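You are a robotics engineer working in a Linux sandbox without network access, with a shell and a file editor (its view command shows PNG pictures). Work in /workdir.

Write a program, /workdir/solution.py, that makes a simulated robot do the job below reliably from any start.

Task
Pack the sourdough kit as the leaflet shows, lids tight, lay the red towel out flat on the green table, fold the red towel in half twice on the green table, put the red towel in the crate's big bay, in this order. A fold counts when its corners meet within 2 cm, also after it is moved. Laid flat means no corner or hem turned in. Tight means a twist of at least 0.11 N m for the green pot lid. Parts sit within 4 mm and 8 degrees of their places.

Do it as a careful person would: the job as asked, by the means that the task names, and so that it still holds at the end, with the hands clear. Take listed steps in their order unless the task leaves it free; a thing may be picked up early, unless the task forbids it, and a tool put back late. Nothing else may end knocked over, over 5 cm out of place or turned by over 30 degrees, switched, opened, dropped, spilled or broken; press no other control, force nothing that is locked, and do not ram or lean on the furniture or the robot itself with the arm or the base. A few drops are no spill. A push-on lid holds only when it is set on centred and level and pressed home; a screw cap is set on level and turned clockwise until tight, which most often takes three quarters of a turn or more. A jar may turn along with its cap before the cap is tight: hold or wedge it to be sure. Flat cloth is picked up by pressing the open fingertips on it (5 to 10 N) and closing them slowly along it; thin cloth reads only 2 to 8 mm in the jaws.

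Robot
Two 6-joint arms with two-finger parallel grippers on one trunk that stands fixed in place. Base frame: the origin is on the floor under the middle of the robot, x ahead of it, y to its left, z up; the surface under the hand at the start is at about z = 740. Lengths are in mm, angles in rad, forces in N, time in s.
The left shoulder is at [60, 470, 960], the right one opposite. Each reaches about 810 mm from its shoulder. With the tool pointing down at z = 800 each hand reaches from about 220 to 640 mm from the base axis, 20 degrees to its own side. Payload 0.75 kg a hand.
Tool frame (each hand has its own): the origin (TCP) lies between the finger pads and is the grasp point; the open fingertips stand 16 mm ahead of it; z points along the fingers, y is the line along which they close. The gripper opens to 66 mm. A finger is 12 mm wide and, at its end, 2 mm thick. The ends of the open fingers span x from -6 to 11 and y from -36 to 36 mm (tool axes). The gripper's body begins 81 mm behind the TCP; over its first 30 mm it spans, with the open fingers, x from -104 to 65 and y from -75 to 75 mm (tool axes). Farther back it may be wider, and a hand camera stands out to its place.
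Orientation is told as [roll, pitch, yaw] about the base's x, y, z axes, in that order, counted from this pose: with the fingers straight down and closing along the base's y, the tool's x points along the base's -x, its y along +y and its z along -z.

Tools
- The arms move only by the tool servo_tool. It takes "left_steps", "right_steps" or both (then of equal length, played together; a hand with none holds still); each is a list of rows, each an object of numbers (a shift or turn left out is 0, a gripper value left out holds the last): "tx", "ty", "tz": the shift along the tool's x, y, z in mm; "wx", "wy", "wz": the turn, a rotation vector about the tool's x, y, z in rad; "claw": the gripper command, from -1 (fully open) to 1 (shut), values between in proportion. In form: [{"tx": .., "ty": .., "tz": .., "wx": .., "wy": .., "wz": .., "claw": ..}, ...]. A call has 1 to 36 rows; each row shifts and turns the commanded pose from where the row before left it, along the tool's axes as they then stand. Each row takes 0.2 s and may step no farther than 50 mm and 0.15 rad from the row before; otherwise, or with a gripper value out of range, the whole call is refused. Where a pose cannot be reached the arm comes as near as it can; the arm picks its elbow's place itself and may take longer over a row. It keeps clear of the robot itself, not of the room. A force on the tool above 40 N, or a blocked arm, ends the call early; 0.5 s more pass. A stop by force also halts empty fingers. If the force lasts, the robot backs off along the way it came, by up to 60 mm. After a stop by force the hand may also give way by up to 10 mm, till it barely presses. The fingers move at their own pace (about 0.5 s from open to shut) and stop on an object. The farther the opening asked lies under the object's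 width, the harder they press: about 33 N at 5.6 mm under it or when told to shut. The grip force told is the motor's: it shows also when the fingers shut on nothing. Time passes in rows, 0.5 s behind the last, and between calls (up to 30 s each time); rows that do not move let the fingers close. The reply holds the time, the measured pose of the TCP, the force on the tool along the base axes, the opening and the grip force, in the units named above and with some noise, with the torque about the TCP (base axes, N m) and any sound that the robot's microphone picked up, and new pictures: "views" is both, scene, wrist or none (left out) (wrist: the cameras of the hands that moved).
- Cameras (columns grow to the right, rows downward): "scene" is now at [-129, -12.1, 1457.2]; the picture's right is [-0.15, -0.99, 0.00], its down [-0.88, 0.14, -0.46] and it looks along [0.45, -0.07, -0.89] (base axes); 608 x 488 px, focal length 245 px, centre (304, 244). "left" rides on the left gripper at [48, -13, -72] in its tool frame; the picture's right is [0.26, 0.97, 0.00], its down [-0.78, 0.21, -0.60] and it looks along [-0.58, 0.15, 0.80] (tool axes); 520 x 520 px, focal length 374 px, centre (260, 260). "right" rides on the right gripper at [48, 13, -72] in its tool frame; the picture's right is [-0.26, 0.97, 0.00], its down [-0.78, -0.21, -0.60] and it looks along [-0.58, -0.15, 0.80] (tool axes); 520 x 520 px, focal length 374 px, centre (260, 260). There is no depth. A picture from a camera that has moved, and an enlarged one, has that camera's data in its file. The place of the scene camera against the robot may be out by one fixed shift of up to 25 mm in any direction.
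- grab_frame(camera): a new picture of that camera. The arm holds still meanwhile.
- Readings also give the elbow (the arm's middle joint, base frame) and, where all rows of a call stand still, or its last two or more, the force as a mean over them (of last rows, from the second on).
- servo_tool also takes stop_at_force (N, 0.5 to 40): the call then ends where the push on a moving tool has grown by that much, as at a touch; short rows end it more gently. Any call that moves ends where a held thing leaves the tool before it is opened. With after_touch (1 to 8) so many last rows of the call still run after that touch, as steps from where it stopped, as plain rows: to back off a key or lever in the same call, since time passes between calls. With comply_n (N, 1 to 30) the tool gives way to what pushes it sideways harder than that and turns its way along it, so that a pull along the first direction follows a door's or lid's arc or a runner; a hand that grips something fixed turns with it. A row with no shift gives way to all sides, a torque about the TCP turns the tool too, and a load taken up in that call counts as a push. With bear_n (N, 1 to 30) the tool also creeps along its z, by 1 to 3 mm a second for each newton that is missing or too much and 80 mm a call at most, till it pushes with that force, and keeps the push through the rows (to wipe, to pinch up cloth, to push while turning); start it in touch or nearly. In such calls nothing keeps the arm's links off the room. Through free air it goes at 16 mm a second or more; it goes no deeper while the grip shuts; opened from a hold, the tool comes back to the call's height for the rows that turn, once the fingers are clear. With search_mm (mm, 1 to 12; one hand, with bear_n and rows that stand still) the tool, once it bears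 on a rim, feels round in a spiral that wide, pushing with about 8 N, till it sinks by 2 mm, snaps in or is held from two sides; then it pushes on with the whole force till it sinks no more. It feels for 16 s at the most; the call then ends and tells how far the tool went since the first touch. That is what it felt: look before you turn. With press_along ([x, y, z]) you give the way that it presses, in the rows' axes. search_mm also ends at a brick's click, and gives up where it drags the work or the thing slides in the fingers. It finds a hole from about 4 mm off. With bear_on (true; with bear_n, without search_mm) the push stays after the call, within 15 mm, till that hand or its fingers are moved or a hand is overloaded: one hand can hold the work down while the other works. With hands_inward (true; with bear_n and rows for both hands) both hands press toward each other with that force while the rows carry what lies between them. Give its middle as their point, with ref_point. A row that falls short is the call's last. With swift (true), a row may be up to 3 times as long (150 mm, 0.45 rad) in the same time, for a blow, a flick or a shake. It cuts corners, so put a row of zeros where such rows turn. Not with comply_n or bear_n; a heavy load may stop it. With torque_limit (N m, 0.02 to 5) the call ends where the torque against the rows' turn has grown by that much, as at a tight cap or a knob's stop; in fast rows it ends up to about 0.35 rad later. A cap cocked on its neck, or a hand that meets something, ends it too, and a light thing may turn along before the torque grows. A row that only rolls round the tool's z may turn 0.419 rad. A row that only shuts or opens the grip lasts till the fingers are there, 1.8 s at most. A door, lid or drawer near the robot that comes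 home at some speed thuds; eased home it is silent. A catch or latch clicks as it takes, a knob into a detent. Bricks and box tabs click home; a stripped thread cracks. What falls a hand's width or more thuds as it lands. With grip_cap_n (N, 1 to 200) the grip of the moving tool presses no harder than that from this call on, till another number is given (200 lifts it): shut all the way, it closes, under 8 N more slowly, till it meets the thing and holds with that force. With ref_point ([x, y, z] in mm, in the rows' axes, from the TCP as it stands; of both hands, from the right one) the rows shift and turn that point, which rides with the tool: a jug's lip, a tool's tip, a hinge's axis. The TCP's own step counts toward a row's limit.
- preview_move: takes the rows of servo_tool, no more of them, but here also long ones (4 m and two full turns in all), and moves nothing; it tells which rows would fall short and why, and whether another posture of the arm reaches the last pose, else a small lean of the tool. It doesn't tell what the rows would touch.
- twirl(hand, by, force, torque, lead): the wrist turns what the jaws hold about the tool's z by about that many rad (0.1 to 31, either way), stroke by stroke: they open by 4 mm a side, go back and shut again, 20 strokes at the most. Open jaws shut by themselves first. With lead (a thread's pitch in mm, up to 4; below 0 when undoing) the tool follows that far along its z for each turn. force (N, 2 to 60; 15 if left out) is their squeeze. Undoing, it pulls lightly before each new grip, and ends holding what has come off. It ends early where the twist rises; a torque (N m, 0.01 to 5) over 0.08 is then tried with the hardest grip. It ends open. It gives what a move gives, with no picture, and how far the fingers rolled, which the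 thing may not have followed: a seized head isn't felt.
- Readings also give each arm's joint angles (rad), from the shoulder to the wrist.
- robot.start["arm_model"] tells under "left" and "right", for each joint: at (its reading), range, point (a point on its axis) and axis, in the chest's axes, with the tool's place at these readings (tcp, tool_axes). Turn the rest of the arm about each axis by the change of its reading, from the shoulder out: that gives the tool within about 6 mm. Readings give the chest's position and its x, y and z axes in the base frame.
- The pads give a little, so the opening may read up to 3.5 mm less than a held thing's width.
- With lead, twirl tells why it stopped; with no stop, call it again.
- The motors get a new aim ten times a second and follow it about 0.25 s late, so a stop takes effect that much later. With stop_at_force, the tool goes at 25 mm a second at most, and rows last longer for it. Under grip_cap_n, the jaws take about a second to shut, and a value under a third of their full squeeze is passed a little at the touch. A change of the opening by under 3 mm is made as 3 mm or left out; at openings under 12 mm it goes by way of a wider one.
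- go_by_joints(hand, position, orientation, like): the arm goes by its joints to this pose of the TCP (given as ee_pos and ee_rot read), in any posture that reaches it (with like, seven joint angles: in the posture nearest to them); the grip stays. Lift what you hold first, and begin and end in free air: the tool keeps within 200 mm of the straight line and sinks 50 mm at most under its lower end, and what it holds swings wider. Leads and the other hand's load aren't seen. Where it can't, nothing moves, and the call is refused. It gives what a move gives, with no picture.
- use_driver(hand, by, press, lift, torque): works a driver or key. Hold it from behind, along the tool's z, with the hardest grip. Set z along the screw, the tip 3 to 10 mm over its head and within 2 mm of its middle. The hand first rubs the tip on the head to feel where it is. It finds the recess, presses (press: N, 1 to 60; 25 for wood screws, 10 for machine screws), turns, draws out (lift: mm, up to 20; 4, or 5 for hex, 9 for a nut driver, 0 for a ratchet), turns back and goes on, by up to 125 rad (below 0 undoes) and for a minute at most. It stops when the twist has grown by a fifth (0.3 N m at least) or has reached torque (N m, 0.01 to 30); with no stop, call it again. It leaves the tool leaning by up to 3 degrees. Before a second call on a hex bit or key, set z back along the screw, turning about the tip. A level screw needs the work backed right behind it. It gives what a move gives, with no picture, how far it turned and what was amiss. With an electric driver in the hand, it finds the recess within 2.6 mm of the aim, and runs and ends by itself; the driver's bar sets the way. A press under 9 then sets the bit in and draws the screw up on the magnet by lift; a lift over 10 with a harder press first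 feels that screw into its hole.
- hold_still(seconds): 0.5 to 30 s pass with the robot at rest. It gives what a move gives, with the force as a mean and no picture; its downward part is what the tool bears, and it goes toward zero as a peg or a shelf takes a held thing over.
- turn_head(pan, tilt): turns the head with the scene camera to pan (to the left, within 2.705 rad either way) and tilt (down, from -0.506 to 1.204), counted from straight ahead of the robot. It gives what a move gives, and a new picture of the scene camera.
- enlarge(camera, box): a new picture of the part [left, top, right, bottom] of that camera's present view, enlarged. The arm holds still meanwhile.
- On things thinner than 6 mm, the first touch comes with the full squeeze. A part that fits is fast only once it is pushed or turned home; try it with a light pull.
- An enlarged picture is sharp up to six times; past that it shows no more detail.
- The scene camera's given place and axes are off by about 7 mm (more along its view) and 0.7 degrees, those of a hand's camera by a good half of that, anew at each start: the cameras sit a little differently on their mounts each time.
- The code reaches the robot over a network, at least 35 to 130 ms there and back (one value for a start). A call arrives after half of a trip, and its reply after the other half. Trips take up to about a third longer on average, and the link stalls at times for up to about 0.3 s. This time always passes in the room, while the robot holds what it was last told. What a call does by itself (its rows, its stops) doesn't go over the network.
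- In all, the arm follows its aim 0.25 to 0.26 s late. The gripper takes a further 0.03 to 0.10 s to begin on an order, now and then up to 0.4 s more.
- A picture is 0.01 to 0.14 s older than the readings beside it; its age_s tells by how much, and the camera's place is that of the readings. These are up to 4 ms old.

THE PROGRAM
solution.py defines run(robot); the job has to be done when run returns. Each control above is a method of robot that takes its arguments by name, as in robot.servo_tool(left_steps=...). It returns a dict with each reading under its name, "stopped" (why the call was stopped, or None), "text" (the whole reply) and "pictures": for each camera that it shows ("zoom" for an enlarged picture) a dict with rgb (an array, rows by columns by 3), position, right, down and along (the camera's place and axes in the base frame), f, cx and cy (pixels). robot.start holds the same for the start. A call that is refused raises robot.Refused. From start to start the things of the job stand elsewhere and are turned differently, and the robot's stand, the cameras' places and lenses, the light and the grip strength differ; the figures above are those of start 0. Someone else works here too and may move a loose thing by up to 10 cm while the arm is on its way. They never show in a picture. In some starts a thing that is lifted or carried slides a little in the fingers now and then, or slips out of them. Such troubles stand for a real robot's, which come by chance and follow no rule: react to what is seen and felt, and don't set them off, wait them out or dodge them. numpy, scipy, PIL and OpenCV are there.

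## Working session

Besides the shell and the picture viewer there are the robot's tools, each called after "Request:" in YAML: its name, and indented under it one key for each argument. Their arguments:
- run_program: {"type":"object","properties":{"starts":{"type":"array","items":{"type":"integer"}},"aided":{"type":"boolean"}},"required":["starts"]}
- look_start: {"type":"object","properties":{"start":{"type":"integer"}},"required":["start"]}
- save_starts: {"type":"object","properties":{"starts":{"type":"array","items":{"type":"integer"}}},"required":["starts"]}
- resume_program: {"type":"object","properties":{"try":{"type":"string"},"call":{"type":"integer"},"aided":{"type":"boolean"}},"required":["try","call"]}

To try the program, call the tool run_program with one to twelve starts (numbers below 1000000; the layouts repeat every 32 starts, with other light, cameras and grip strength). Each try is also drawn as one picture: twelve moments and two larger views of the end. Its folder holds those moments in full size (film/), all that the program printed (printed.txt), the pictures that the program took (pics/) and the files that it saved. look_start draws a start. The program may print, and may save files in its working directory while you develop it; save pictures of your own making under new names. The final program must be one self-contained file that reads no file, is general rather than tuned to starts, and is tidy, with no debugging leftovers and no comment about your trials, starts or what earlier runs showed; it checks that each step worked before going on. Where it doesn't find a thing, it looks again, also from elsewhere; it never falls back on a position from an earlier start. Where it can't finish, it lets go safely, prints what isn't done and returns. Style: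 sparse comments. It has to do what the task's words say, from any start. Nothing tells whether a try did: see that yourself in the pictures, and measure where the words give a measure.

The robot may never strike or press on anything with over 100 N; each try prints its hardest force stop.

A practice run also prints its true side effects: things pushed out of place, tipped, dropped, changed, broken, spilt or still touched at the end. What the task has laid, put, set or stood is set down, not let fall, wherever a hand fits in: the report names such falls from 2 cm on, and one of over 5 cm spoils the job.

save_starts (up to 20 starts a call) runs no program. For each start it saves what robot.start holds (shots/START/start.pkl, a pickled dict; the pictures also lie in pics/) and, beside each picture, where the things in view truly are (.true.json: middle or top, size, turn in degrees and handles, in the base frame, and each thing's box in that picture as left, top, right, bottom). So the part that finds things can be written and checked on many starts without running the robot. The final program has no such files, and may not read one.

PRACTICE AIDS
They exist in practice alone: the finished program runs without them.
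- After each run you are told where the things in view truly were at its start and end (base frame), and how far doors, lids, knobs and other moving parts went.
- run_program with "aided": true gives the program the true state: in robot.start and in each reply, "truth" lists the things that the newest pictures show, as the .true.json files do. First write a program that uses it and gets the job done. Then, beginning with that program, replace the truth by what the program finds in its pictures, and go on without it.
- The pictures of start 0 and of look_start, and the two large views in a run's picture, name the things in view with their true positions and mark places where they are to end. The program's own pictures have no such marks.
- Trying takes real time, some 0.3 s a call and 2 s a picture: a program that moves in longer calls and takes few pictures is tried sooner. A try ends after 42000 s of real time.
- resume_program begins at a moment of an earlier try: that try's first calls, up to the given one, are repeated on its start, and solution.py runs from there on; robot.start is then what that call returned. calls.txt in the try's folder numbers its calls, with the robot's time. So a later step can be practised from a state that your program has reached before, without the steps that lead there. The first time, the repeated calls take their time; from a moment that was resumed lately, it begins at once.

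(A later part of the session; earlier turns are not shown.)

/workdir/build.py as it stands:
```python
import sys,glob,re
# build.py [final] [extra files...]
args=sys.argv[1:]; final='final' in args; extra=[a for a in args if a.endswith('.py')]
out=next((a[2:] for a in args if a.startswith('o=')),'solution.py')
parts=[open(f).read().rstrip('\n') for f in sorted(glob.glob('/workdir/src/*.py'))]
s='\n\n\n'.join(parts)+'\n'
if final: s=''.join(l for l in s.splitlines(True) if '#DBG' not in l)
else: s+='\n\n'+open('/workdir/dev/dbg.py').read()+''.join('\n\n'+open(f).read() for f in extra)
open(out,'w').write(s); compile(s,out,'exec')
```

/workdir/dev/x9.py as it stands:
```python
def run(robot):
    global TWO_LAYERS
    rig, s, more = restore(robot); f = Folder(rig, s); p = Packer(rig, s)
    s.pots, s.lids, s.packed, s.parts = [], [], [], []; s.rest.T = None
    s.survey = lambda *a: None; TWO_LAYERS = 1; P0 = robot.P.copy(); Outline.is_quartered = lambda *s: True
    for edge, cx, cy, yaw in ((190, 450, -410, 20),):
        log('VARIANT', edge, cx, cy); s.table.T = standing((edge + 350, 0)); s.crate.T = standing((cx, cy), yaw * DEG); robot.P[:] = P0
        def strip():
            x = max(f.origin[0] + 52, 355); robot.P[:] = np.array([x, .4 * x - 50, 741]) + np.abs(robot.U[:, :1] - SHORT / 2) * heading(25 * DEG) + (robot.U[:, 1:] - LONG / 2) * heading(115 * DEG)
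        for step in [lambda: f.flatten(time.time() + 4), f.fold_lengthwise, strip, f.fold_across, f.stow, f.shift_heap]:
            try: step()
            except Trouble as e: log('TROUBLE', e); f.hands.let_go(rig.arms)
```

```bash
cd /workdir && grep -n "def halve" -A42 src/75_fold.py | cut -c1-170; sed -n 555,600p src/75_fold.py | cut -c1-170; echo; timeout 20 python3 dev/t142.py | grep -E "^(048|055)" | cut -c1-150; cat dev/t142.py | head -40
```

```text
551:    def halve(self, drape, sides, margins, beyond):
552-        """Lifts the towel from just beyond the middles of two sides, so that both halves hang."""
553-        def plan(outline, deeper):
554-            left, right = outline.middles()[sides]
555-            along = unit(left - right)
556-            return np.array([left - (margins[0] + deeper) * along, right + margins[1] * along]) + beyond * np.cross(along, Z)
557-
558-        return self.lift(drape, plan, 3)
559-
560-    def fold_lengthwise(self):
561-        """Leaves the doubled towel aslant, so that each hand reaches the middle of one long side."""
562-        x, angle = max(self.origin[0] + 52, 355), 25 * DEG
563-        drape = self.halve(Drape(self.hands, (SHORT - GAPE) / 2, gape=38, stride=8), [3, 1], (18, 18), 4)
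564-        drape.comb()
565-        drape.lay(np.array([x, 0.4 * x - 50, TABLE]) + GAPE / 2 * heading(angle), angle, 15)
566-        self.hands.slip_off(-heading(angle))
567-        self.folds = 1
568-        outline = self.iron(self.look(4), [1, 2], height=4)
569-        log('fold1', np.int32(outline.stripe_depths(*outline.corners[[1, 2]])), outline.ears(), outline.is_whole(FAR))  #DBG
570-        if not outline.is_halved():
571-            raise Trouble('the first fold is uneven')
572-
573-    def fold_across(self):
574-        """Leaves the new crease toward the robot. To catch both layers takes a firm push and one slow stroke."""
575-        drape = Drape(self.hands, (LONG - GAPE) / 2, forces=(20, 23, 26), least=TWO_LAYERS, stride=OPEN, grip_cap_n=45)
576-        self.halve(drape, [2, 0], (24, 12), 7)
577-        drape.comb()
578-        drape.fling(np.array([self.origin[0] + 48, 40, TABLE]))
579-        both_layers = self.rig.left.width > TWO_LAYERS
580-        self.hands.slip_off(-X)
581-        self.folds = 2
582-        outline = self.look(8)
583-        log('fold2', both_layers, '%.0f' % outline.notch(), np.int32(sorted(cv2.minAreaRect(np.float32(outline.points[:, :2]))[1])))  #DBG
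584-        if not (both_layers and outline.is_quartered(11) and outline.flaw() < 15 and outline.notch() < 27):
585-            raise Trouble('the second fold is uneven')
586-
587-    def towing(self, arm, T, way):
588-        """The tool poses that tow the folded towel, held at the edge that faces that way, over the wall into the bay."""
589-        C, angle, past = self.scene.crate.T, bearing(way), -np.inf
590-        axle, path = carry(T, TIP) - 130 * way, []
591-        while past < 203:
592-            turn = wrap(bearing(carry(C, (carry(inverse(C), axle)[1] - 110) * Y) - axle) - angle)
593-            angle += np.clip(turn, -0.1, 0.1)
            along = unit(left - right)
            return np.array([left - (margins[0] + deeper) * along, right + margins[1] * along]) + beyond * np.cross(along, Z)

        return self.lift(drape, plan, 3)

    def fold_lengthwise(self):
        """Leaves the doubled towel aslant, so that each hand reaches the middle of one long side."""
        x, angle = max(self.origin[0] + 52, 355), 25 * DEG
        drape = self.halve(Drape(self.hands, (SHORT - GAPE) / 2, gape=38, stride=8), [3, 1], (18, 18), 4)
        drape.comb()
        drape.lay(np.array([x, 0.4 * x - 50, TABLE]) + GAPE / 2 * heading(angle), angle, 15)
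        self.hands.slip_off(-heading(angle))
        self.folds = 1
        outline = self.iron(self.look(4), [1, 2], height=4)
        log('fold1', np.int32(outline.stripe_depths(*outline.corners[[1, 2]])), outline.ears(), outline.is_whole(FAR))  #DBG
        if not outline.is_halved():
            raise Trouble('the first fold is uneven')

    def fold_across(self):
        """Leaves the new crease toward the robot. To catch both layers takes a firm push and one slow stroke."""
        drape = Drape(self.hands, (LONG - GAPE) / 2, forces=(20, 23, 26), least=TWO_LAYERS, stride=OPEN, grip_cap_n=45)
        self.halve(drape, [2, 0], (24, 12), 7)
        drape.comb()
        drape.fling(np.array([self.origin[0] + 48, 40, TABLE]))
        both_layers = self.rig.left.width > TWO_LAYERS
        self.hands.slip_off(-X)
        self.folds = 2
        outline = self.look(8)
        log('fold2', both_layers, '%.0f' % outline.notch(), np.int32(sorted(cv2.minAreaRect(np.float32(outline.points[:, :2]))[1])))  #DBG
        if not (both_layers and outline.is_quartered(11) and outline.flaw() < 15 and outline.notch() < 27):
            raise Trouble('the second fold is uneven')

    def towing(self, arm, T, way):
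        """The tool poses that tow the folded towel, held at the edge that faces that way, over the wall into the bay."""
        C, angle, past = self.scene.crate.T, bearing(way), -np.inf
        axle, path = carry(T, TIP) - 130 * way, []
        while past < 203:
            turn = wrap(bearing(carry(C, (carry(inverse(C), axle)[1] - 110) * Y) - axle) - angle)
            angle += np.clip(turn, -0.1, 0.1)
            axle = axle + min(14, 205 - past) * heading(angle) * (abs(turn) < 0.3)
            point = axle + 130 * heading(angle)
            past = 195 - carry(inverse(C), point)[1]
            point[2] = TABLE + np.interp(past, (-110, -30, 25, 80, 130, 196), (14, 85, 85, 52, 42, 13))
            path.append(reaching(arm, point, spin((angle - bearing(way)) * Z) @ T[:3, :3]))
        return path


048_101 982 REJ [181 201 179 193] 0.258 fl 9.4  True 24 [181 214] 0:(184,  5, 2) 1:(190,-10, 1) 2:(196, -9,11) 3:(193, -4,11) g 21 19 [['3.5', '6.2']]
048_105 1066 REJ [173 206 197 191] 0.261 fl 22.8  True 4 [193 214] 0:(190,-19, 2) 1:(173, -7, 1) 2:(185,  9, 3) 3:(190, -3, 1) g 29 29 [['4.5', '3.6']
048_108 1013 REJ [178 198 187 190] 0.253 fl 11.4  True 26 [186 211] 0:(193, -6, 2) 1:(179,  0, 1) 2:(187, 11, 1) 3:(196, -7, 6) g 22 21 [['4.3', '5.7'
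048_112 1066 REJ [177 197 187 196] 0.259 fl 11.7  True 23 [186 204] 0:(196, -6, 5) 1:(192, -7, 8) 2:(180,  3, 3) 3:(188, -7, 5) g 19 19 [['4.5', '5.2'
048_114 1117 OK  [178 195 176 195] 0.252 fl 8.8  True 2 [181 212] 0:(198,-19, 1) 1:(179, -4, 1) 2:(198, -5, 4) 3:(197,-14, 3) g 24 24 [['3.1', '2.9']]
048_114 1370 REJ [177 197 184 204] 0.260 fl 13.9  True 17 [187 205] 0:(192, -2, 2) 1:(206,-28, 3) 2:(202,-17, 5) 3:(193,-12, 4) g 29 29 [['5.0', '5.7'
048_117 913 REJ [178 241 247 183] 0.306 fl 41.6  True 4 [229 242] 0:(200,-108, 1) 1:(182,-12, 1) 2:(195,  6, 1) 3:(239,-114,11) g 128 128 [['7.3', '3.
048_119 1003 OK  [177 198 177 193] 0.250 fl 5.2  True 4 [182 205] 0:(203, -7, 2) 1:(198, -4, 6) 2:(187,  0, 1) 3:(194,-14, 3) g 17 17 [['3.3', '3.6']]
048_119 1476 OK  [178 196 177 196] 0.252 fl 7.2  True 17 [181 212] 0:(204,-16, 1) 1:(168,-15, 1) 2:(197, -1, 8) 3:(205,-15, 7) g 37 37 [['3.9', '3.6']
048_123 1241 OK  [175 191 183 199] 0.250 fl 10.7  True 2 [186 202] 0:(183,-16, 1) 1:(197,-26, 1) 2:(202,-14, 1) 3:(193,-18,19) g 20 19 [['3.0', '5.7']
048_127 1100 REJ [174 179 217 212] 0.264 fl 29.9  True 55 [206 212] 0:(205,-54, 1) 1:(192,-45, 3) 2:(177, -4, 8) 3:(176,-11, 1) g 57 57 [['4.0', '3.7'
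048_96 949 OK  [179 195 181 194] 0.253 fl 6.6  True 14 [182 200] 0:(204,-13, 5) 1:(197, -4, 5) 2:(189, -7, 1) 3:(203,-18, 2) g 17 17 [['2.9', '5.0']]
048_98 1057 REJ [180 198 184 197] 0.259 fl 10.1  True 2 [183 218] 0:(201,-10, 7) 1:(205,-24, 1) 2:(204,-28, 1) 3:(183,-15, 1) g 24 24 [['5.2', '3.8']]
048_98 1242 REJ [176 197 180 204] 0.258 fl 20.1  True 32 [182 212] 0:(191, -4, 1) 1:(197,-16, 1) 2:(208,-21, 7) 3:(188,  0, 1) g 29 29 [['2.1', '5.9']
import glob,re,ast,numpy as np
np.set_printoptions(linewidth=250,suppress=True)
def gp(c): return max(np.linalg.norm(a-b) for a in c for b in c), max(np.linalg.norm((a-b)[:2]) for a in c for b in c)
for f in sorted(glob.glob('runs/0[45]*/out.txt')):
    L=open(f).read().splitlines()
    for i,l in enumerate(L):
        if re.match(r'\d+ \d+s fold2',l):
            lk=[x for x in L[max(0,i-6):i] if 'look area' in x][-1]
            cl=[x for x in L[max(0,i-6):i] if 'CLOTH' in x]
            m=re.search(r'flaw ([\d.]+) \[([^\]]*)\] (\[\[.*?\]\]) (.*)',lk)
            sides=np.array(m.group(2).split(),float); cor=np.array(ast.literal_eval(m.group(3)),float)
            c=np.array(ast.literal_eval(re.search(r'(\[\[.*?\]\])',cl[-1]).group(1)),float)
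            u=cor[3]-cor[0];u/=np.linalg.norm(u); v=np.array([u[1],-u[0]])
            s=' '.join('%d:(%3d,%3d,%2d)'%(j,(q[:2]-cor[3])@v,(q[:2]-cor[3])@u,q[2]-740) for j,q in enumerate(c))
            j=max(k for k in range(i) if 'fold1' in L[k] or k==0)
            w=[re.findall(r'[\d.]+(?=\))',x) for x in L[j:i] if 'raised' in x]
            print(f[5:-8].replace('_start','_'),l.split()[0],'OK ' if 'CHECKPOINT' in L[min(i+1,len(L)-1)] else 'REJ',np.int32(sides),re.search(r'area (\S+)',lk).group(1),'fl',m.group(1),l.split('fold2')[1],s,'g %d %d'%gp(c),w[-3:])
```

```bash
cd /workdir && ls runs | grep src_ | tail -8; diff runs/src_048/75_fold.py src/75_fold.py | cut -c1-170 | head -150; grep -n "no longer where it was" -B22 -A4 src/*.py | cut -c1-170 | head -70; grep -n "def pack" -A62 src/*.py | cut -d- -f3- | cut -c1-160 | head -120; sed -n '/slipped out/,+25p' runs/057_start202/out.txt | cut -c1-170 | head -30
```

```text
src_032
src_035
src_037
src_038
src_039
src_048
src_055
src_057
504c504
<         while self.rig.reply['time_s'] < deadline and setbacks < 5:
---
>         while time.time() < deadline and setbacks < 5:
532,534c532,536
<     def take_off_crate(self):
<         """Moves the towel to the lane if it lies in or on the crate."""
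<         if (footprint(carry(self.scene.crate.T, 0.9 * CRATE_CORNERS)) * self.scene.towel > 0).sum() > 200:
---
>     def shift_heap(self):
>         """Lifts the towel off whatever it covers, and lowers it in a heap where there is most room."""
>         room = ndimage.distance_transform_edt((Relief(self.scene).heights < TABLE + 1) & self.scene.on_table(GRID))
>         self.rig.park()
>         try:
537,539c539,548
<             way = (min(arm.tip[0], 480), arm.tip[1], 200), (380, 0, 400), (400, 110, 200)
<             self.hands.move(*[self.hanging(x, {arm: y}, z) for x, y, z in way])
<             self.hands.let_go([arm])
---
>             handy = (np.abs(norm((GRID - arm.shoulder)[..., :2], axis=2) - 470) < 150) & (np.abs(GRID[..., 1] - 100) < 260)
>             start, end = (min(arm.tip[0], 480), arm.tip[1]), GRID[handy][room[handy].argmax(), :2]
>             log('heap', arm.side, start, end, room[handy].max() * CELL)  #DBG
>             self.hands.move(*[self.hanging(x, {arm: y}, z) for (x, y), z in ((start, 200), (start, 500), (end, 500), (end, 150))])
>         finally:
>             self.hands.let_go(self.rig.arms)
> 
>     def take_off_crate(self):
>         if (footprint(carry(self.scene.crate.T, 0.9 * CRATE_CORNERS)) * self.scene.towel > 0).sum() > 200:
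>             self.shift_heap()
554c563
<         drape = self.halve(Drape(self.hands, (SHORT - GAPE) / 2, gape=38, stride=8), [3, 1], (18, 18), 2.5)
---
>         drape = self.halve(Drape(self.hands, (SHORT - GAPE) / 2, gape=38, stride=8), [3, 1], (18, 18), 4)
567c576
<         self.halve(drape, [2, 0], (24, 12), 5)
---
>         self.halve(drape, [2, 0], (24, 12), 7)
569c578
<         drape.fling(np.array([self.origin[0] + 42, 40, TABLE]))
---
>         drape.fling(np.array([self.origin[0] + 48, 40, TABLE]))
575c584
<         if not (both_layers and outline.is_quartered(11) and outline.notch() < 21):
---
>         if not (both_layers and outline.is_quartered(11) and outline.flaw() < 15 and outline.notch() < 27):
582c591
<         while past < 196:
---
>         while past < 203:
585c594
<             axle = axle + 14 * heading(angle) * (abs(turn) < 0.3)
---
>             axle = axle + min(14, 205 - past) * heading(angle) * (abs(turn) < 0.3)
592,593c601,602
<     def tow(self, arm, outline, facing, lean, inside):
<         """Pinches the middle of the crease that faces about that way, and tows the towel into the bay.
---
>     def take_crease(self, arm, outline, facing, lean, inside, force):
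>         """Pinches the middle of the crease that faces about that way; returns the way it faces and the hand's axes.
598,600c607,609
<         R, gape = spin(lean * DEG * np.cross(Z, way)) @ downward(bearing(way) + np.pi / 2), inside + 19
<         T = reaching(arm, middle - inside * way - 12 * Z, R, 0, bearing(way) + np.pi / 2, 0.8)
<         T = shifted(T, gape / 2 * way)
---
>         R, gape = spin(lean * DEG * np.cross(Z, way)) @ downward(bearing(way) + np.pi / 2), inside + 16
>         outward = max(np.cross(way, (Z, -Z)), key=heading(arm.radial(middle)).dot)
>         T = shifted(reaching(arm, middle - inside * way - 12 * Z, R, 0, bearing(outward), 0.8), gape / 2 * way)
602c611
<         if outline.has_moved(self.picture()) or not self.hands.pinch({arm: T}, {arm: -way}, gape, least=TWO_LAYERS + 0.2):
---
>         if outline.has_moved(self.picture()) or not self.hands.pinch({arm: T}, {arm: -way}, gape, [force], TWO_LAYERS + 0.2):
603a613,615
>         return way, R
> 
>     def tow(self, arm, way, R):
610c622
<         for lean, inside in ((8, 31), (7, 36), (5, 42), (8, 33), (4, 46), (7, 38)):
---
>         for grip in ((10, 35, 9), (8, 33, 16), (12, 40, 9), (6, 37, 20), (8, 31, 9), (10, 40, 13), None):
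614,616c626
<             if not outline.is_quartered(30 if in_bay.any() else 15) or in_bay.any() != in_bay.all():
<                 break
<             if in_bay.all():
---
>             if in_bay.all() and outline.is_quartered(30):
617a628,629
>             if in_bay.any() or not outline.is_quartered(15) or not grip:
>                 break
619c631
<                 self.tow(arm, outline, facing, lean, inside)
---
>                 self.tow(arm, *self.take_crease(arm, outline, facing, *grip))
src/50_scene.py-251-        """Looks through the hand's camera: places what it holds and the target, and learns the arm's errors.
src/50_scene.py-252-
src/50_scene.py-253-        Returns the share of each thing's outline that was seen."""
src/50_scene.py-254-        view = view or arm.picture()
src/50_scene.py-255-        view.T = arm.mount
src/50_scene.py-256-        Fingers(arm.width).mask(view)
src/50_scene.py-257-        held = self.check_hold(arm, view) if arm.load and arm.load.is_round else 0
src/50_scene.py-258-        expected, slopes = arm.camera_model()
src/50_scene.py-259-        doubt = slopes @ arm.doubt @ slopes.T + spread(.3, .3, .3, .08, .08, .08)
src/50_scene.py-260-        others = self.known
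src/50_scene.py-261-        marks = [thing for thing in others if all(a.load is not thing for a in self.rig.arms)]
src/50_scene.py-262-        view.T, reaches = expected, (6, 4, 2.5, 2)
src/50_scene.py-263-        if np.trace(doubt[3:, 3:]) > (0.8 * DEG) ** 2 or np.trace(doubt[:3, :3]) > 4 ** 2:
src/50_scene.py-264-            aim(view, marks, others, 88, range(-9, 10, 3))
src/50_scene.py-265-            aim(view, marks, others, 16, range(-2, 3))
src/50_scene.py-266-            reaches = (20, 14, 10, 8) + reaches
src/50_scene.py-267-        elif target is self.crate or target is self.rest:
src/50_scene.py-268-            self.best_place(view, target, [target.T], 30)
src/50_scene.py-269-        elif target is not None:
src/50_scene.py-270-            self.find_part(view, target, [view.project(target.middle)])
src/50_scene.py-271-            if target.T is None:
src/50_scene.py-272-                show('lost', view)  #DBG
src/50_scene.py:273:                raise Trouble(f'the {target.name} is no longer where it was')
src/50_scene.py-274-        loose = {thing: LOOSE if thing is target else spread(1.5, 1.5, 1, 1, 1, .1) if thing in self.packed else STILL
src/50_scene.py-275-                 for thing in marks}
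src/50_scene.py-276-        found, left = align(view, {**loose, self.table: spread(.4, .4, .3, 0, 0, .03)}, others, doubt, reaches, expected)
src/50_scene.py-277-        change = gap(expected, view.T)
--
src/60_kit.py-380-            effort = whole.cost(arm, scene.crate.T @ grasp, hand_points(34))
src/60_kit.py-381-            for way in map(heading, np.arange(0, 360, 20) * DEG) if effort < np.inf else ():
src/60_kit.py-382-                C, path = scene.crate.T, [scene.crate.T @ grasp]
src/60_kit.py-383-                for distance in range(15, 230, 15):
src/60_kit.py-384-                    C = dragged(C, (x, y, 0), 15 * way)
src/60_kit.py-385-                    path = path + [C @ grasp]
src/60_kit.py-386-                    if (not scene.on_table(carry(C, base)).all() or arm.strain(path[-1]) > 0.8
src/60_kit.py-387-                            or relief.depths(carry(C, rim) + Z)[1] > room):
src/60_kit.py-388-                        break
src/60_kit.py-389-                    pushed = way @ unit(carry(C, -30 * Y) - path[-1][:3, 3])
src/60_kit.py-390-                    options.append((effort / 2 + distance * (1.3 + 0.3 * pushed) + 6 * shortfall(dragged(C, (x, y, 0), -12 * way)), path))
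src/60_kit.py-391-        if not options:
src/60_kit.py-392-            raise Trouble('the crate cannot be drawn nearer')
src/60_kit.py-393-        return min(options, key=first)[1]
src/60_kit.py-394-
src/60_kit.py-395-    def drag_crate(self, shortfall, base=0.9 * CRATE_CORNERS):
src/60_kit.py-396-        scene, arm, crate = self.scene, self.rig.right, self.scene.crate
src/60_kit.py-397-        path, before = self.plan_drag(shortfall, base), crate.T
src/60_kit.py-398-        log('drag', path[0][:3, 3], tw(gap(path[0], path[-1])), shortfall(crate.T), shortfall(path[-1] @ inverse(path[0]) @ crate.T), 'crate to', (path[
src/60_kit.py-399-        arm.grip(34)
src/60_kit.py-400-        Relief(scene).travel({arm: shifted(path[0], 40 * Z)})
src/60_kit.py-401-        if scene.sight(arm, crate)[crate] < 0.3 or norm(crate.foot - before[:3, 3]) > 10:
src/60_kit.py:402:            raise Trouble('the crate is no longer where it was')
src/60_kit.py-403-        path = [crate.T @ inverse(before) @ T for T in path]
src/60_kit.py-404-        arm.go(shifted(path[0], 12 * Z), speed=70)
src/60_kit.py-405-        if arm.lower(path[0], stride=5, push=8) > 6:
src/60_kit.py-406-            raise Trouble('the fingers do not pass the wall of the crate')
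src/60_kit.py:516:    def pack(self, shift_towel):
        scene, drags, setbacks = self.scene, 0, collections.Counter()
        for _ in range(len(scene.parts) + 30):
            part = next((part for part in scene.parts if part not in scene.packed), None)
            if part is None:
                return
            try:
                scene.search()
                if setbacks[part] > 1 and self.towel_hinders(part):
                    log('SHIFT TOWEL', part.name)  #DBG
                    setbacks.clear()
                    shift_towel()
                elif part.T is None:
                    raise Trouble(f'the {part.name} is nowhere to be seen')
                elif drags < 5 and not self.crate_is_handy():
                    drags += 1
                    self.drag_crate(self.shortfall)
                else:
                    self.advance(part)
            except Trouble:
                log('TROUBLE', _sys.exc_info()[1])  #DBG
                setbacks[part] += 1
                self.let_go()
            scene.survey(part)
            truth(part); truth(scene.crate)  #DBG
        raise Trouble('not packed: ' + ', '.join(part.name for part in scene.parts if part not in scene.packed))
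128 169s TROUBLE the brush slipped out of the fingers
135 173s   find green pot [0.78, 0.68, 0.44]
135 173s   find yellow pot [0.84, 0.74, 0.52]
135 173s   find purple pot [0.75, 0.66, 0.44]
135 173s   find blue pot [0.73, 0.62, 0.41]
135 173s   find green lid [0.91, 0.81]
135 173s   find yellow lid [0.91, 0.81]
135 173s   find purple lid [0.88, 0.78]
135 173s   find blue lid [0.85, 0.75]
135 173s   find brush [0.33, 0.73]
135 173s   find scraper rest [0.8, 0.7]
135 173s   TRUE brush [533.0, 163.0, 759.0] tilt 91 yaw -46.0 est-true [ 0.3 -0.6  0.1] tilt 90.0 yaw 134.3 {}
135 173s   TRUE crate [455.0, -295.0, 758.0] tilt 0 yaw 37.0 est-true [ 0.8 -0.8  0.1] tilt 0.0 yaw 37.1 {}
135 173s hop brush [511.6 142.6 759. ] left lean 62 to [ 380. -184.  740.] cost 121
138 183s   find brush [0.63, 0.28, 0.46]
138 183s   sight left [-0.7 -0.7 -0.8 -0.   0.  -0. ] chi 6.1 held 0.00 {'brush': 0.7, 'blue lid': 0.7}
138 183s   TRUE brush [533.0, 163.0, 759.0] tilt 91 yaw -46.0 est-true [ 0.8 -0.2  0.1] tilt 90.0 yaw 134.8 {}
140 186s      lower [-1.3 -1.1  3.3] 0.0 -4.8
141 187s      lower [-0.9 -1.2  1.9] 2.4 -2.5
142 188s      lower [-0.9 -1.2  1.8] 4.3 -0.2
143 189s      lower [-0.3 -0.9 -0.4] 3.7 -0.1
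143 189s taking brush [-0.3 -0.9 -0.4]
145 191s took brush 36.3
148 200s   hold brush 0.62 [ 1.3  0.4  1.6 -0.4  4.7  0.2] 0.54 0.62
148 200s   sight left [-0.  -0.8  1.8 -0.2 -0.1  0. ] chi 4.1 held 0.62 {'crate': 0.7, 'scraper': 0.4}
150 202s      lower [0.2 1.1 6.7] 1.5 1.5
```

```bash
cd /workdir && for d in runs/src_048 src; do grep -h "def is_halved" -A9 $d/*.py | cut -c1-170; done; timeout 10 python3 dev/t140.py | grep ^048 | cut -c1-200; grep -h "def advance" -A34 src/60_kit.py | cut -c1-170; grep -h "def is_seated\|def seated\|def sits" -A16 src/*.py | cut -c1-170; awk '$1>=183 && $1<=206' runs/057_start202/out.txt | grep -v "find .* \(pot\|lid\|rest\)" | cut -c1-170 | head -40
```

```text
    def is_halved(self):
        """Layers that lie askew make the open side longer than the crease."""
        return (self.measures(LONG, SHORT / 2 - 5, 10) and self.flaw() < 16 and not self.ears()[1:3].any()
                and self.is_whole(FAR))

    def is_quartered(self, play):
        """Halves that lie askew make it wider than the doubled towel."""
        width, length = sorted(cv2.minAreaRect(np.float32(self.points[:, :2]))[1])
        return width < SHORT / 2 + play and length < LONG / 2 + 10 + play and self.flaw() < 19 and self.area > 0.233

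    def is_halved(self):
        """Layers that lie askew make the open side longer than the crease."""
        return (self.measures(LONG, SHORT / 2 - 5, 10) and self.flaw() < 16 and not self.ears()[1:3].any()
                and self.is_whole(FAR))

    def is_quartered(self, play):
        """Halves that lie askew make it wider than the doubled towel."""
        width, length = sorted(cv2.minAreaRect(np.float32(self.points[:, :2]))[1])
        return width < SHORT / 2 + play and length < LONG / 2 + 10 + play and self.flaw() < 19 and self.area > 0.233

048_101 957 OK  [398 170 385 175] fl 4.6  [33 32 33 34 30 34 32 34 34 34 35 31 35 35] [F F F F] T  | 2:( -5, -2,2) 3:(  0, -3,2) g 6 | 0:( -1,  0,6) 1:(-12, -1,6) g10
048_101 1267 REJ [397 164 392 175] fl 6.8  [21 18 25 23 29 32 30 33 33 33 33 33 33 33] [F F F F] F  | 0:(-51,  6,1) 1:( -6,  5,12) g46 | 2:( -6,  0,4) 3:(-11, -4,2) g 7
048_105 1040 OK  [397 173 389 172] fl 4.4  [33 33 33 35 34 34 34 33 33 34 35 33 33 33] [F F F F] T  | 2:( -8, -1,1) 3:(-17,  0,1) g 9 | 0:(-16,  0,1) 1:( -8,  0,8) g10
048_108 988 OK  [395 171 394 171] fl 5.9  [33 34 33 33 34 33 33 33 32 32 35 30 33 34] [F F F F] T  | 2:( -1, -2,4) 3:( -8,  0,2) g 8 | 0:( -5,  0,1) 1:( -2, -6,10) g11
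048_112 1040 OK  [395 175 394 174] fl 8.6  [35 38 36 36 34 39 39 39 38 36 35 35 34 36] [F F F F] T  | 0:(-10, -3,1) 1:( -8,  1,2) g 5 | 2:( -5,  0,1) 3:(-11,  0,1) g 5
048_112 1331 REJ [390 176 401 177] fl 10.9  [51 45 44 41 39 38 36 35 33 33 33 32 34 34] [F  T F F] T  | 2:( -1,  6,1) 3:(-30,  2,21) g35 | 0:(  4, -9,2) 1:( -4, -1,2) g11
048_114 1092 OK  [399 170 389 177] fl 3.4  [33 32 31 33 32 33 34 33 33 34 34 35 38 37] [F F F F] T  | 2:(  0, -6,3) 3:( -7, -2,1) g 8 | 0:(-14,  0,1) 1:( -9, -3,13) g13
048_114 1345 OK  [398 169 387 174] fl 6.8  [32 30 33 38 33 32 33 32 33 33 34 36 34 34] [F F F F] T  | 0:(  2, -3,2) 1:( -8, -6,1) g11 | 2:(-11, -4,1) 3:( -7, -3,1) g 4
048_117 887 OK  [396 170 392 171] fl 3.6  [33 34 33 35 34 35 34 34 33 33 35 34 32 33] [F F F F] T  | 2:( -1,  0,2) 3:( -7,  1,1) g 6 | 0:( -7,  3,1) 1:(  0, -1,6) g10
048_119 977 OK  [395 169 394 169] fl 8.4  [34 36 33 32 31 29 28 26 34 31 32 33 32 32] [F F F F] T  | 0:( -2, -3,1) 1:(  0, -1,1) g 3 | 2:(  4, -2,2) 3:( -2, -5,1) g 7
048_119 1201 REJ [393 178 404 166] fl 11.1  [51 50 47 43 41 37 36 34 34 33 35 31 31 35] [F  T F F] F  | 2:(-16, -3,7) 3:(  3,  7,6) g22 | 0:(  0,  0,3) 1:( -4,-15,15) g20
048_119 1450 OK  [398 171 391 170] fl 4.7  [30 35 34 34 32 32 34 34 34 31 31 29 30 34] [F F F F] T  | 2:(  2, -3,4) 3:( -9, -4,1) g12 | 0:( -8, -1,1) 1:(  2, -9,13) g17
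048_123 1216 OK  [395 171 395 168] fl 6.6  [30 37 33 33 32 32 33 33 33 32 32 34 35 35] [F F F F] T  | 2:( -8, -2,1) 3:( -7,  4,13) g14 | 0:( -5,  1,5) 1:( -1, -4,5) g 8
048_127 1075 OK  [400 171 388 172] fl 7.4  [33 33 34 35 32 32 30 29 32 34 30 34 32 35] [F F F F] T  | 2:( -4, -1,9) 3:(-12,  0,1) g11 | 0:(-16,  2,1) 1:( -9, -4,1) g 9
048_96 923 OK  [392 167 396 174] fl 6.2  [32 30 30 30 31 33 35 35 35 36 36 35 34 33] [F F F F] T  | 0:( -1, -5,1) 1:(  0, -5,3) g 2 | 2:( -2, -7,5) 3:( -6, -3,1) g 6
048_98 1032 OK  [397 171 395 171] fl 4.7  [36 34 34 34 34 36 35 33 33 34 34 33 35 32] [F F F F] T  | 0:(  0, -3,6) 1:(-10, -3,1) g11 | 2:( -8, -4,1) 3:(  0, -5,4) g 9
048_98 1213 OK  [394 173 399 170] fl 6.2  [33 32 35 32 31 33 32 32 32 33 34 34 36 33] [F F F F] T  | 2:(-15, -6,1) 3:(  2,  0,1) g19 | 0:( -2, -2,12) 1:( -6,-10,7) g10
048_98 1559 OK  [399 165 398 177] fl 13.1  [32 32 32 32 31 32 32 32 34 36 35 30 31 32] [ T F F F] T  | 0:(  2,  0,12) 1:( -1,  2,1) g11 | 2:(-12, -3,2) 3:( -7, -8,2) g 7
    def advance(self, part):
        arm, lids = self.rig.right, self.scene.lids
        if part is self.scene.scraper:
            self.fetch(part)
            self.slot_in(arm)
            self.feel_blade(arm)
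        elif part in lids or norm(part.foot - self.seat(part)[:3, 3]) > 4:
            self.fetch(part)
            self.rig.sounds = ''
            self.insert(arm)
            finish = self.screw_lid if part is lids[0] else self.press_lid if part in lids else self.release
            finish(arm)
        log('DONE', part.name)  #DBG
        seated(self, part)  #DBG
        self.scene.packed.append(part)
        self.scene.follow_crate()

    def let_go(self):
        """Sets down whatever the hands hold, and lifts them clear."""
        for arm in sorted(self.rig.arms, key=lambda arm: bool(arm.load)):
            if arm.load:
                relief = Relief(self.scene, arm.load)
                spots = list(self.free_spots(relief, arm.load.radius + 14))
                spots += [arm.load.posed(spot[:3, 3] + arm.load.width / 2 * Z, yaw, True) for spot in spots for yaw in range(6)]
                with contextlib.suppress(Trouble, ValueError):
                    self.put_down(arm, min(spots, key=lambda T: self.over_spot(relief, arm, T)[0] + 99 * tilt(T)))
            if arm.load or arm.tool[2, 3] < 860:
                self.release(arm)
            self.rig.park([arm])

    def towel_hinders(self, part):
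        cloth = GRID[self.scene.towel > 0, :2]
        return part.T is None or any((norm(cloth - T[:2, 3], axis=1) < 45).any() for T in (part.T, self.seat(part)))

    def pack(self, shift_towel):
184 246s DONE brush
184 246s   SEAT brush [-1.1 -0.8  1.2] tilt 0 yaw -138.0 z [745.0, 801.0] crate [455.0, -295.0] 37.0 F [-0.8, -0.5, -4.4]
191 249s   on crate [0.37, 0.59, 0.48, 0.37, 0.38]
191 249s   find brush [0.35, 0.16, 0.37, 0.59]
191 249s UNPACKED brush
191 249s   on crate [0.33, 0.58, 0.47, 0.37, 0.4]
191 249s   find brush [0.1, 0.16, 0.37, 0.58]
191 249s   TRUE brush [446.0, -421.0, 773.0] tilt 0 yaw -138.0 est-true [ 28.3 309.7  -8.9] tilt 90.0 yaw 25.0 {}
191 249s   TRUE crate [455.0, -295.0, 758.0] tilt 0 yaw 37.0 est-true [ 0.9 -0.7  0.1] tilt 0.0 yaw 37.2 {}
191 249s hop brush [460.5 -88.2 764. ] right lean 54 to [ 412. -168.  740.] cost 76
194 261s   on crate [0.24, 0.23, 0.19, 0.23, 0.27]
194 261s   find brush [0.1, 0.0, -0.04, 0.27]
194 261s TROUBLE the brush is no longer where it was
203 269s   on crate [0.23, 0.53, 0.46, 0.45, 0.55]
203 269s   find brush [0.16, 0.37, 0.55]
203 269s   TRUE brush [446.0, -421.0, 773.0] tilt 0 yaw -138.0 est-true [ 14.1 318.6  -8.9] tilt 90.0 yaw 30.9 {}
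203 269s   TRUE crate [455.0, -295.0, 758.0] tilt 0 yaw 37.0 est-true [ 0.9 -0.8  0.1] tilt 0.0 yaw 37.2 {}
203 269s hop brush [443.8 -80.6 764. ] right lean 54 to [ 412. -168.  740.] cost 76
206 280s   on crate [0.22, 0.27, 0.29, 0.34, 0.18]
206 280s   find brush [0.1, 0.0, -0.04, 0.34]
206 280s TROUBLE the brush is no longer where it was
```

```bash
cd /workdir && sed -i 's/\[3, 1\], (18, 18), 4)/[3, 1], (18, 18), 2.5)/; s/\[2, 0\], (24, 12), 7)/[2, 0], (24, 12), 5)/; s/self.origin\[0\] + 48, 40/self.origin[0] + 42, 40/' src/75_fold.py && python3 build.py final && diff runs/final_057.py solution.py | cut -c1-150; python3 -c "import solution; print('import ok', callable(solution.run))"; grep -cE "#DBG|truth|open\(.*['\"][rw]b?['\"]|pickle" solution.py; OMP_NUM_THREADS=1 timeout 35 python3 dev/mock.py runs/021_start10/ck_0172_flat.pkl 0 dev/x9.py 2>&1 | tail -4 | cut -c1-160; diff runs/final_057.py solution.py | grep -c '^>'
```

```text
2494c2494
<         drape = self.halve(Drape(self.hands, (SHORT - GAPE) / 2, gape=38, stride=8), [3, 1], (18, 18), 4)
---
>         drape = self.halve(Drape(self.hands, (SHORT - GAPE) / 2, gape=38, stride=8), [3, 1], (18, 18), 2.5)
2506c2506
<         self.halve(drape, [2, 0], (24, 12), 7)
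---
>         self.halve(drape, [2, 0], (24, 12), 5)
2508c2508
<         drape.fling(np.array([self.origin[0] + 48, 40, TABLE]))
---
>         drape.fling(np.array([self.origin[0] + 42, 40, TABLE]))
import ok True
0
  raised [('right', 2.5)]
heap right (np.float64(451.7753527039339), np.float64(-367.16457755017507)) [ 300. -140.] 104.0
  moved True [('right', array([-0.7 ,  0.64,  0.08]), 2.5, 0, [0, 0, 0])]
time 197.19999999999774
3
```

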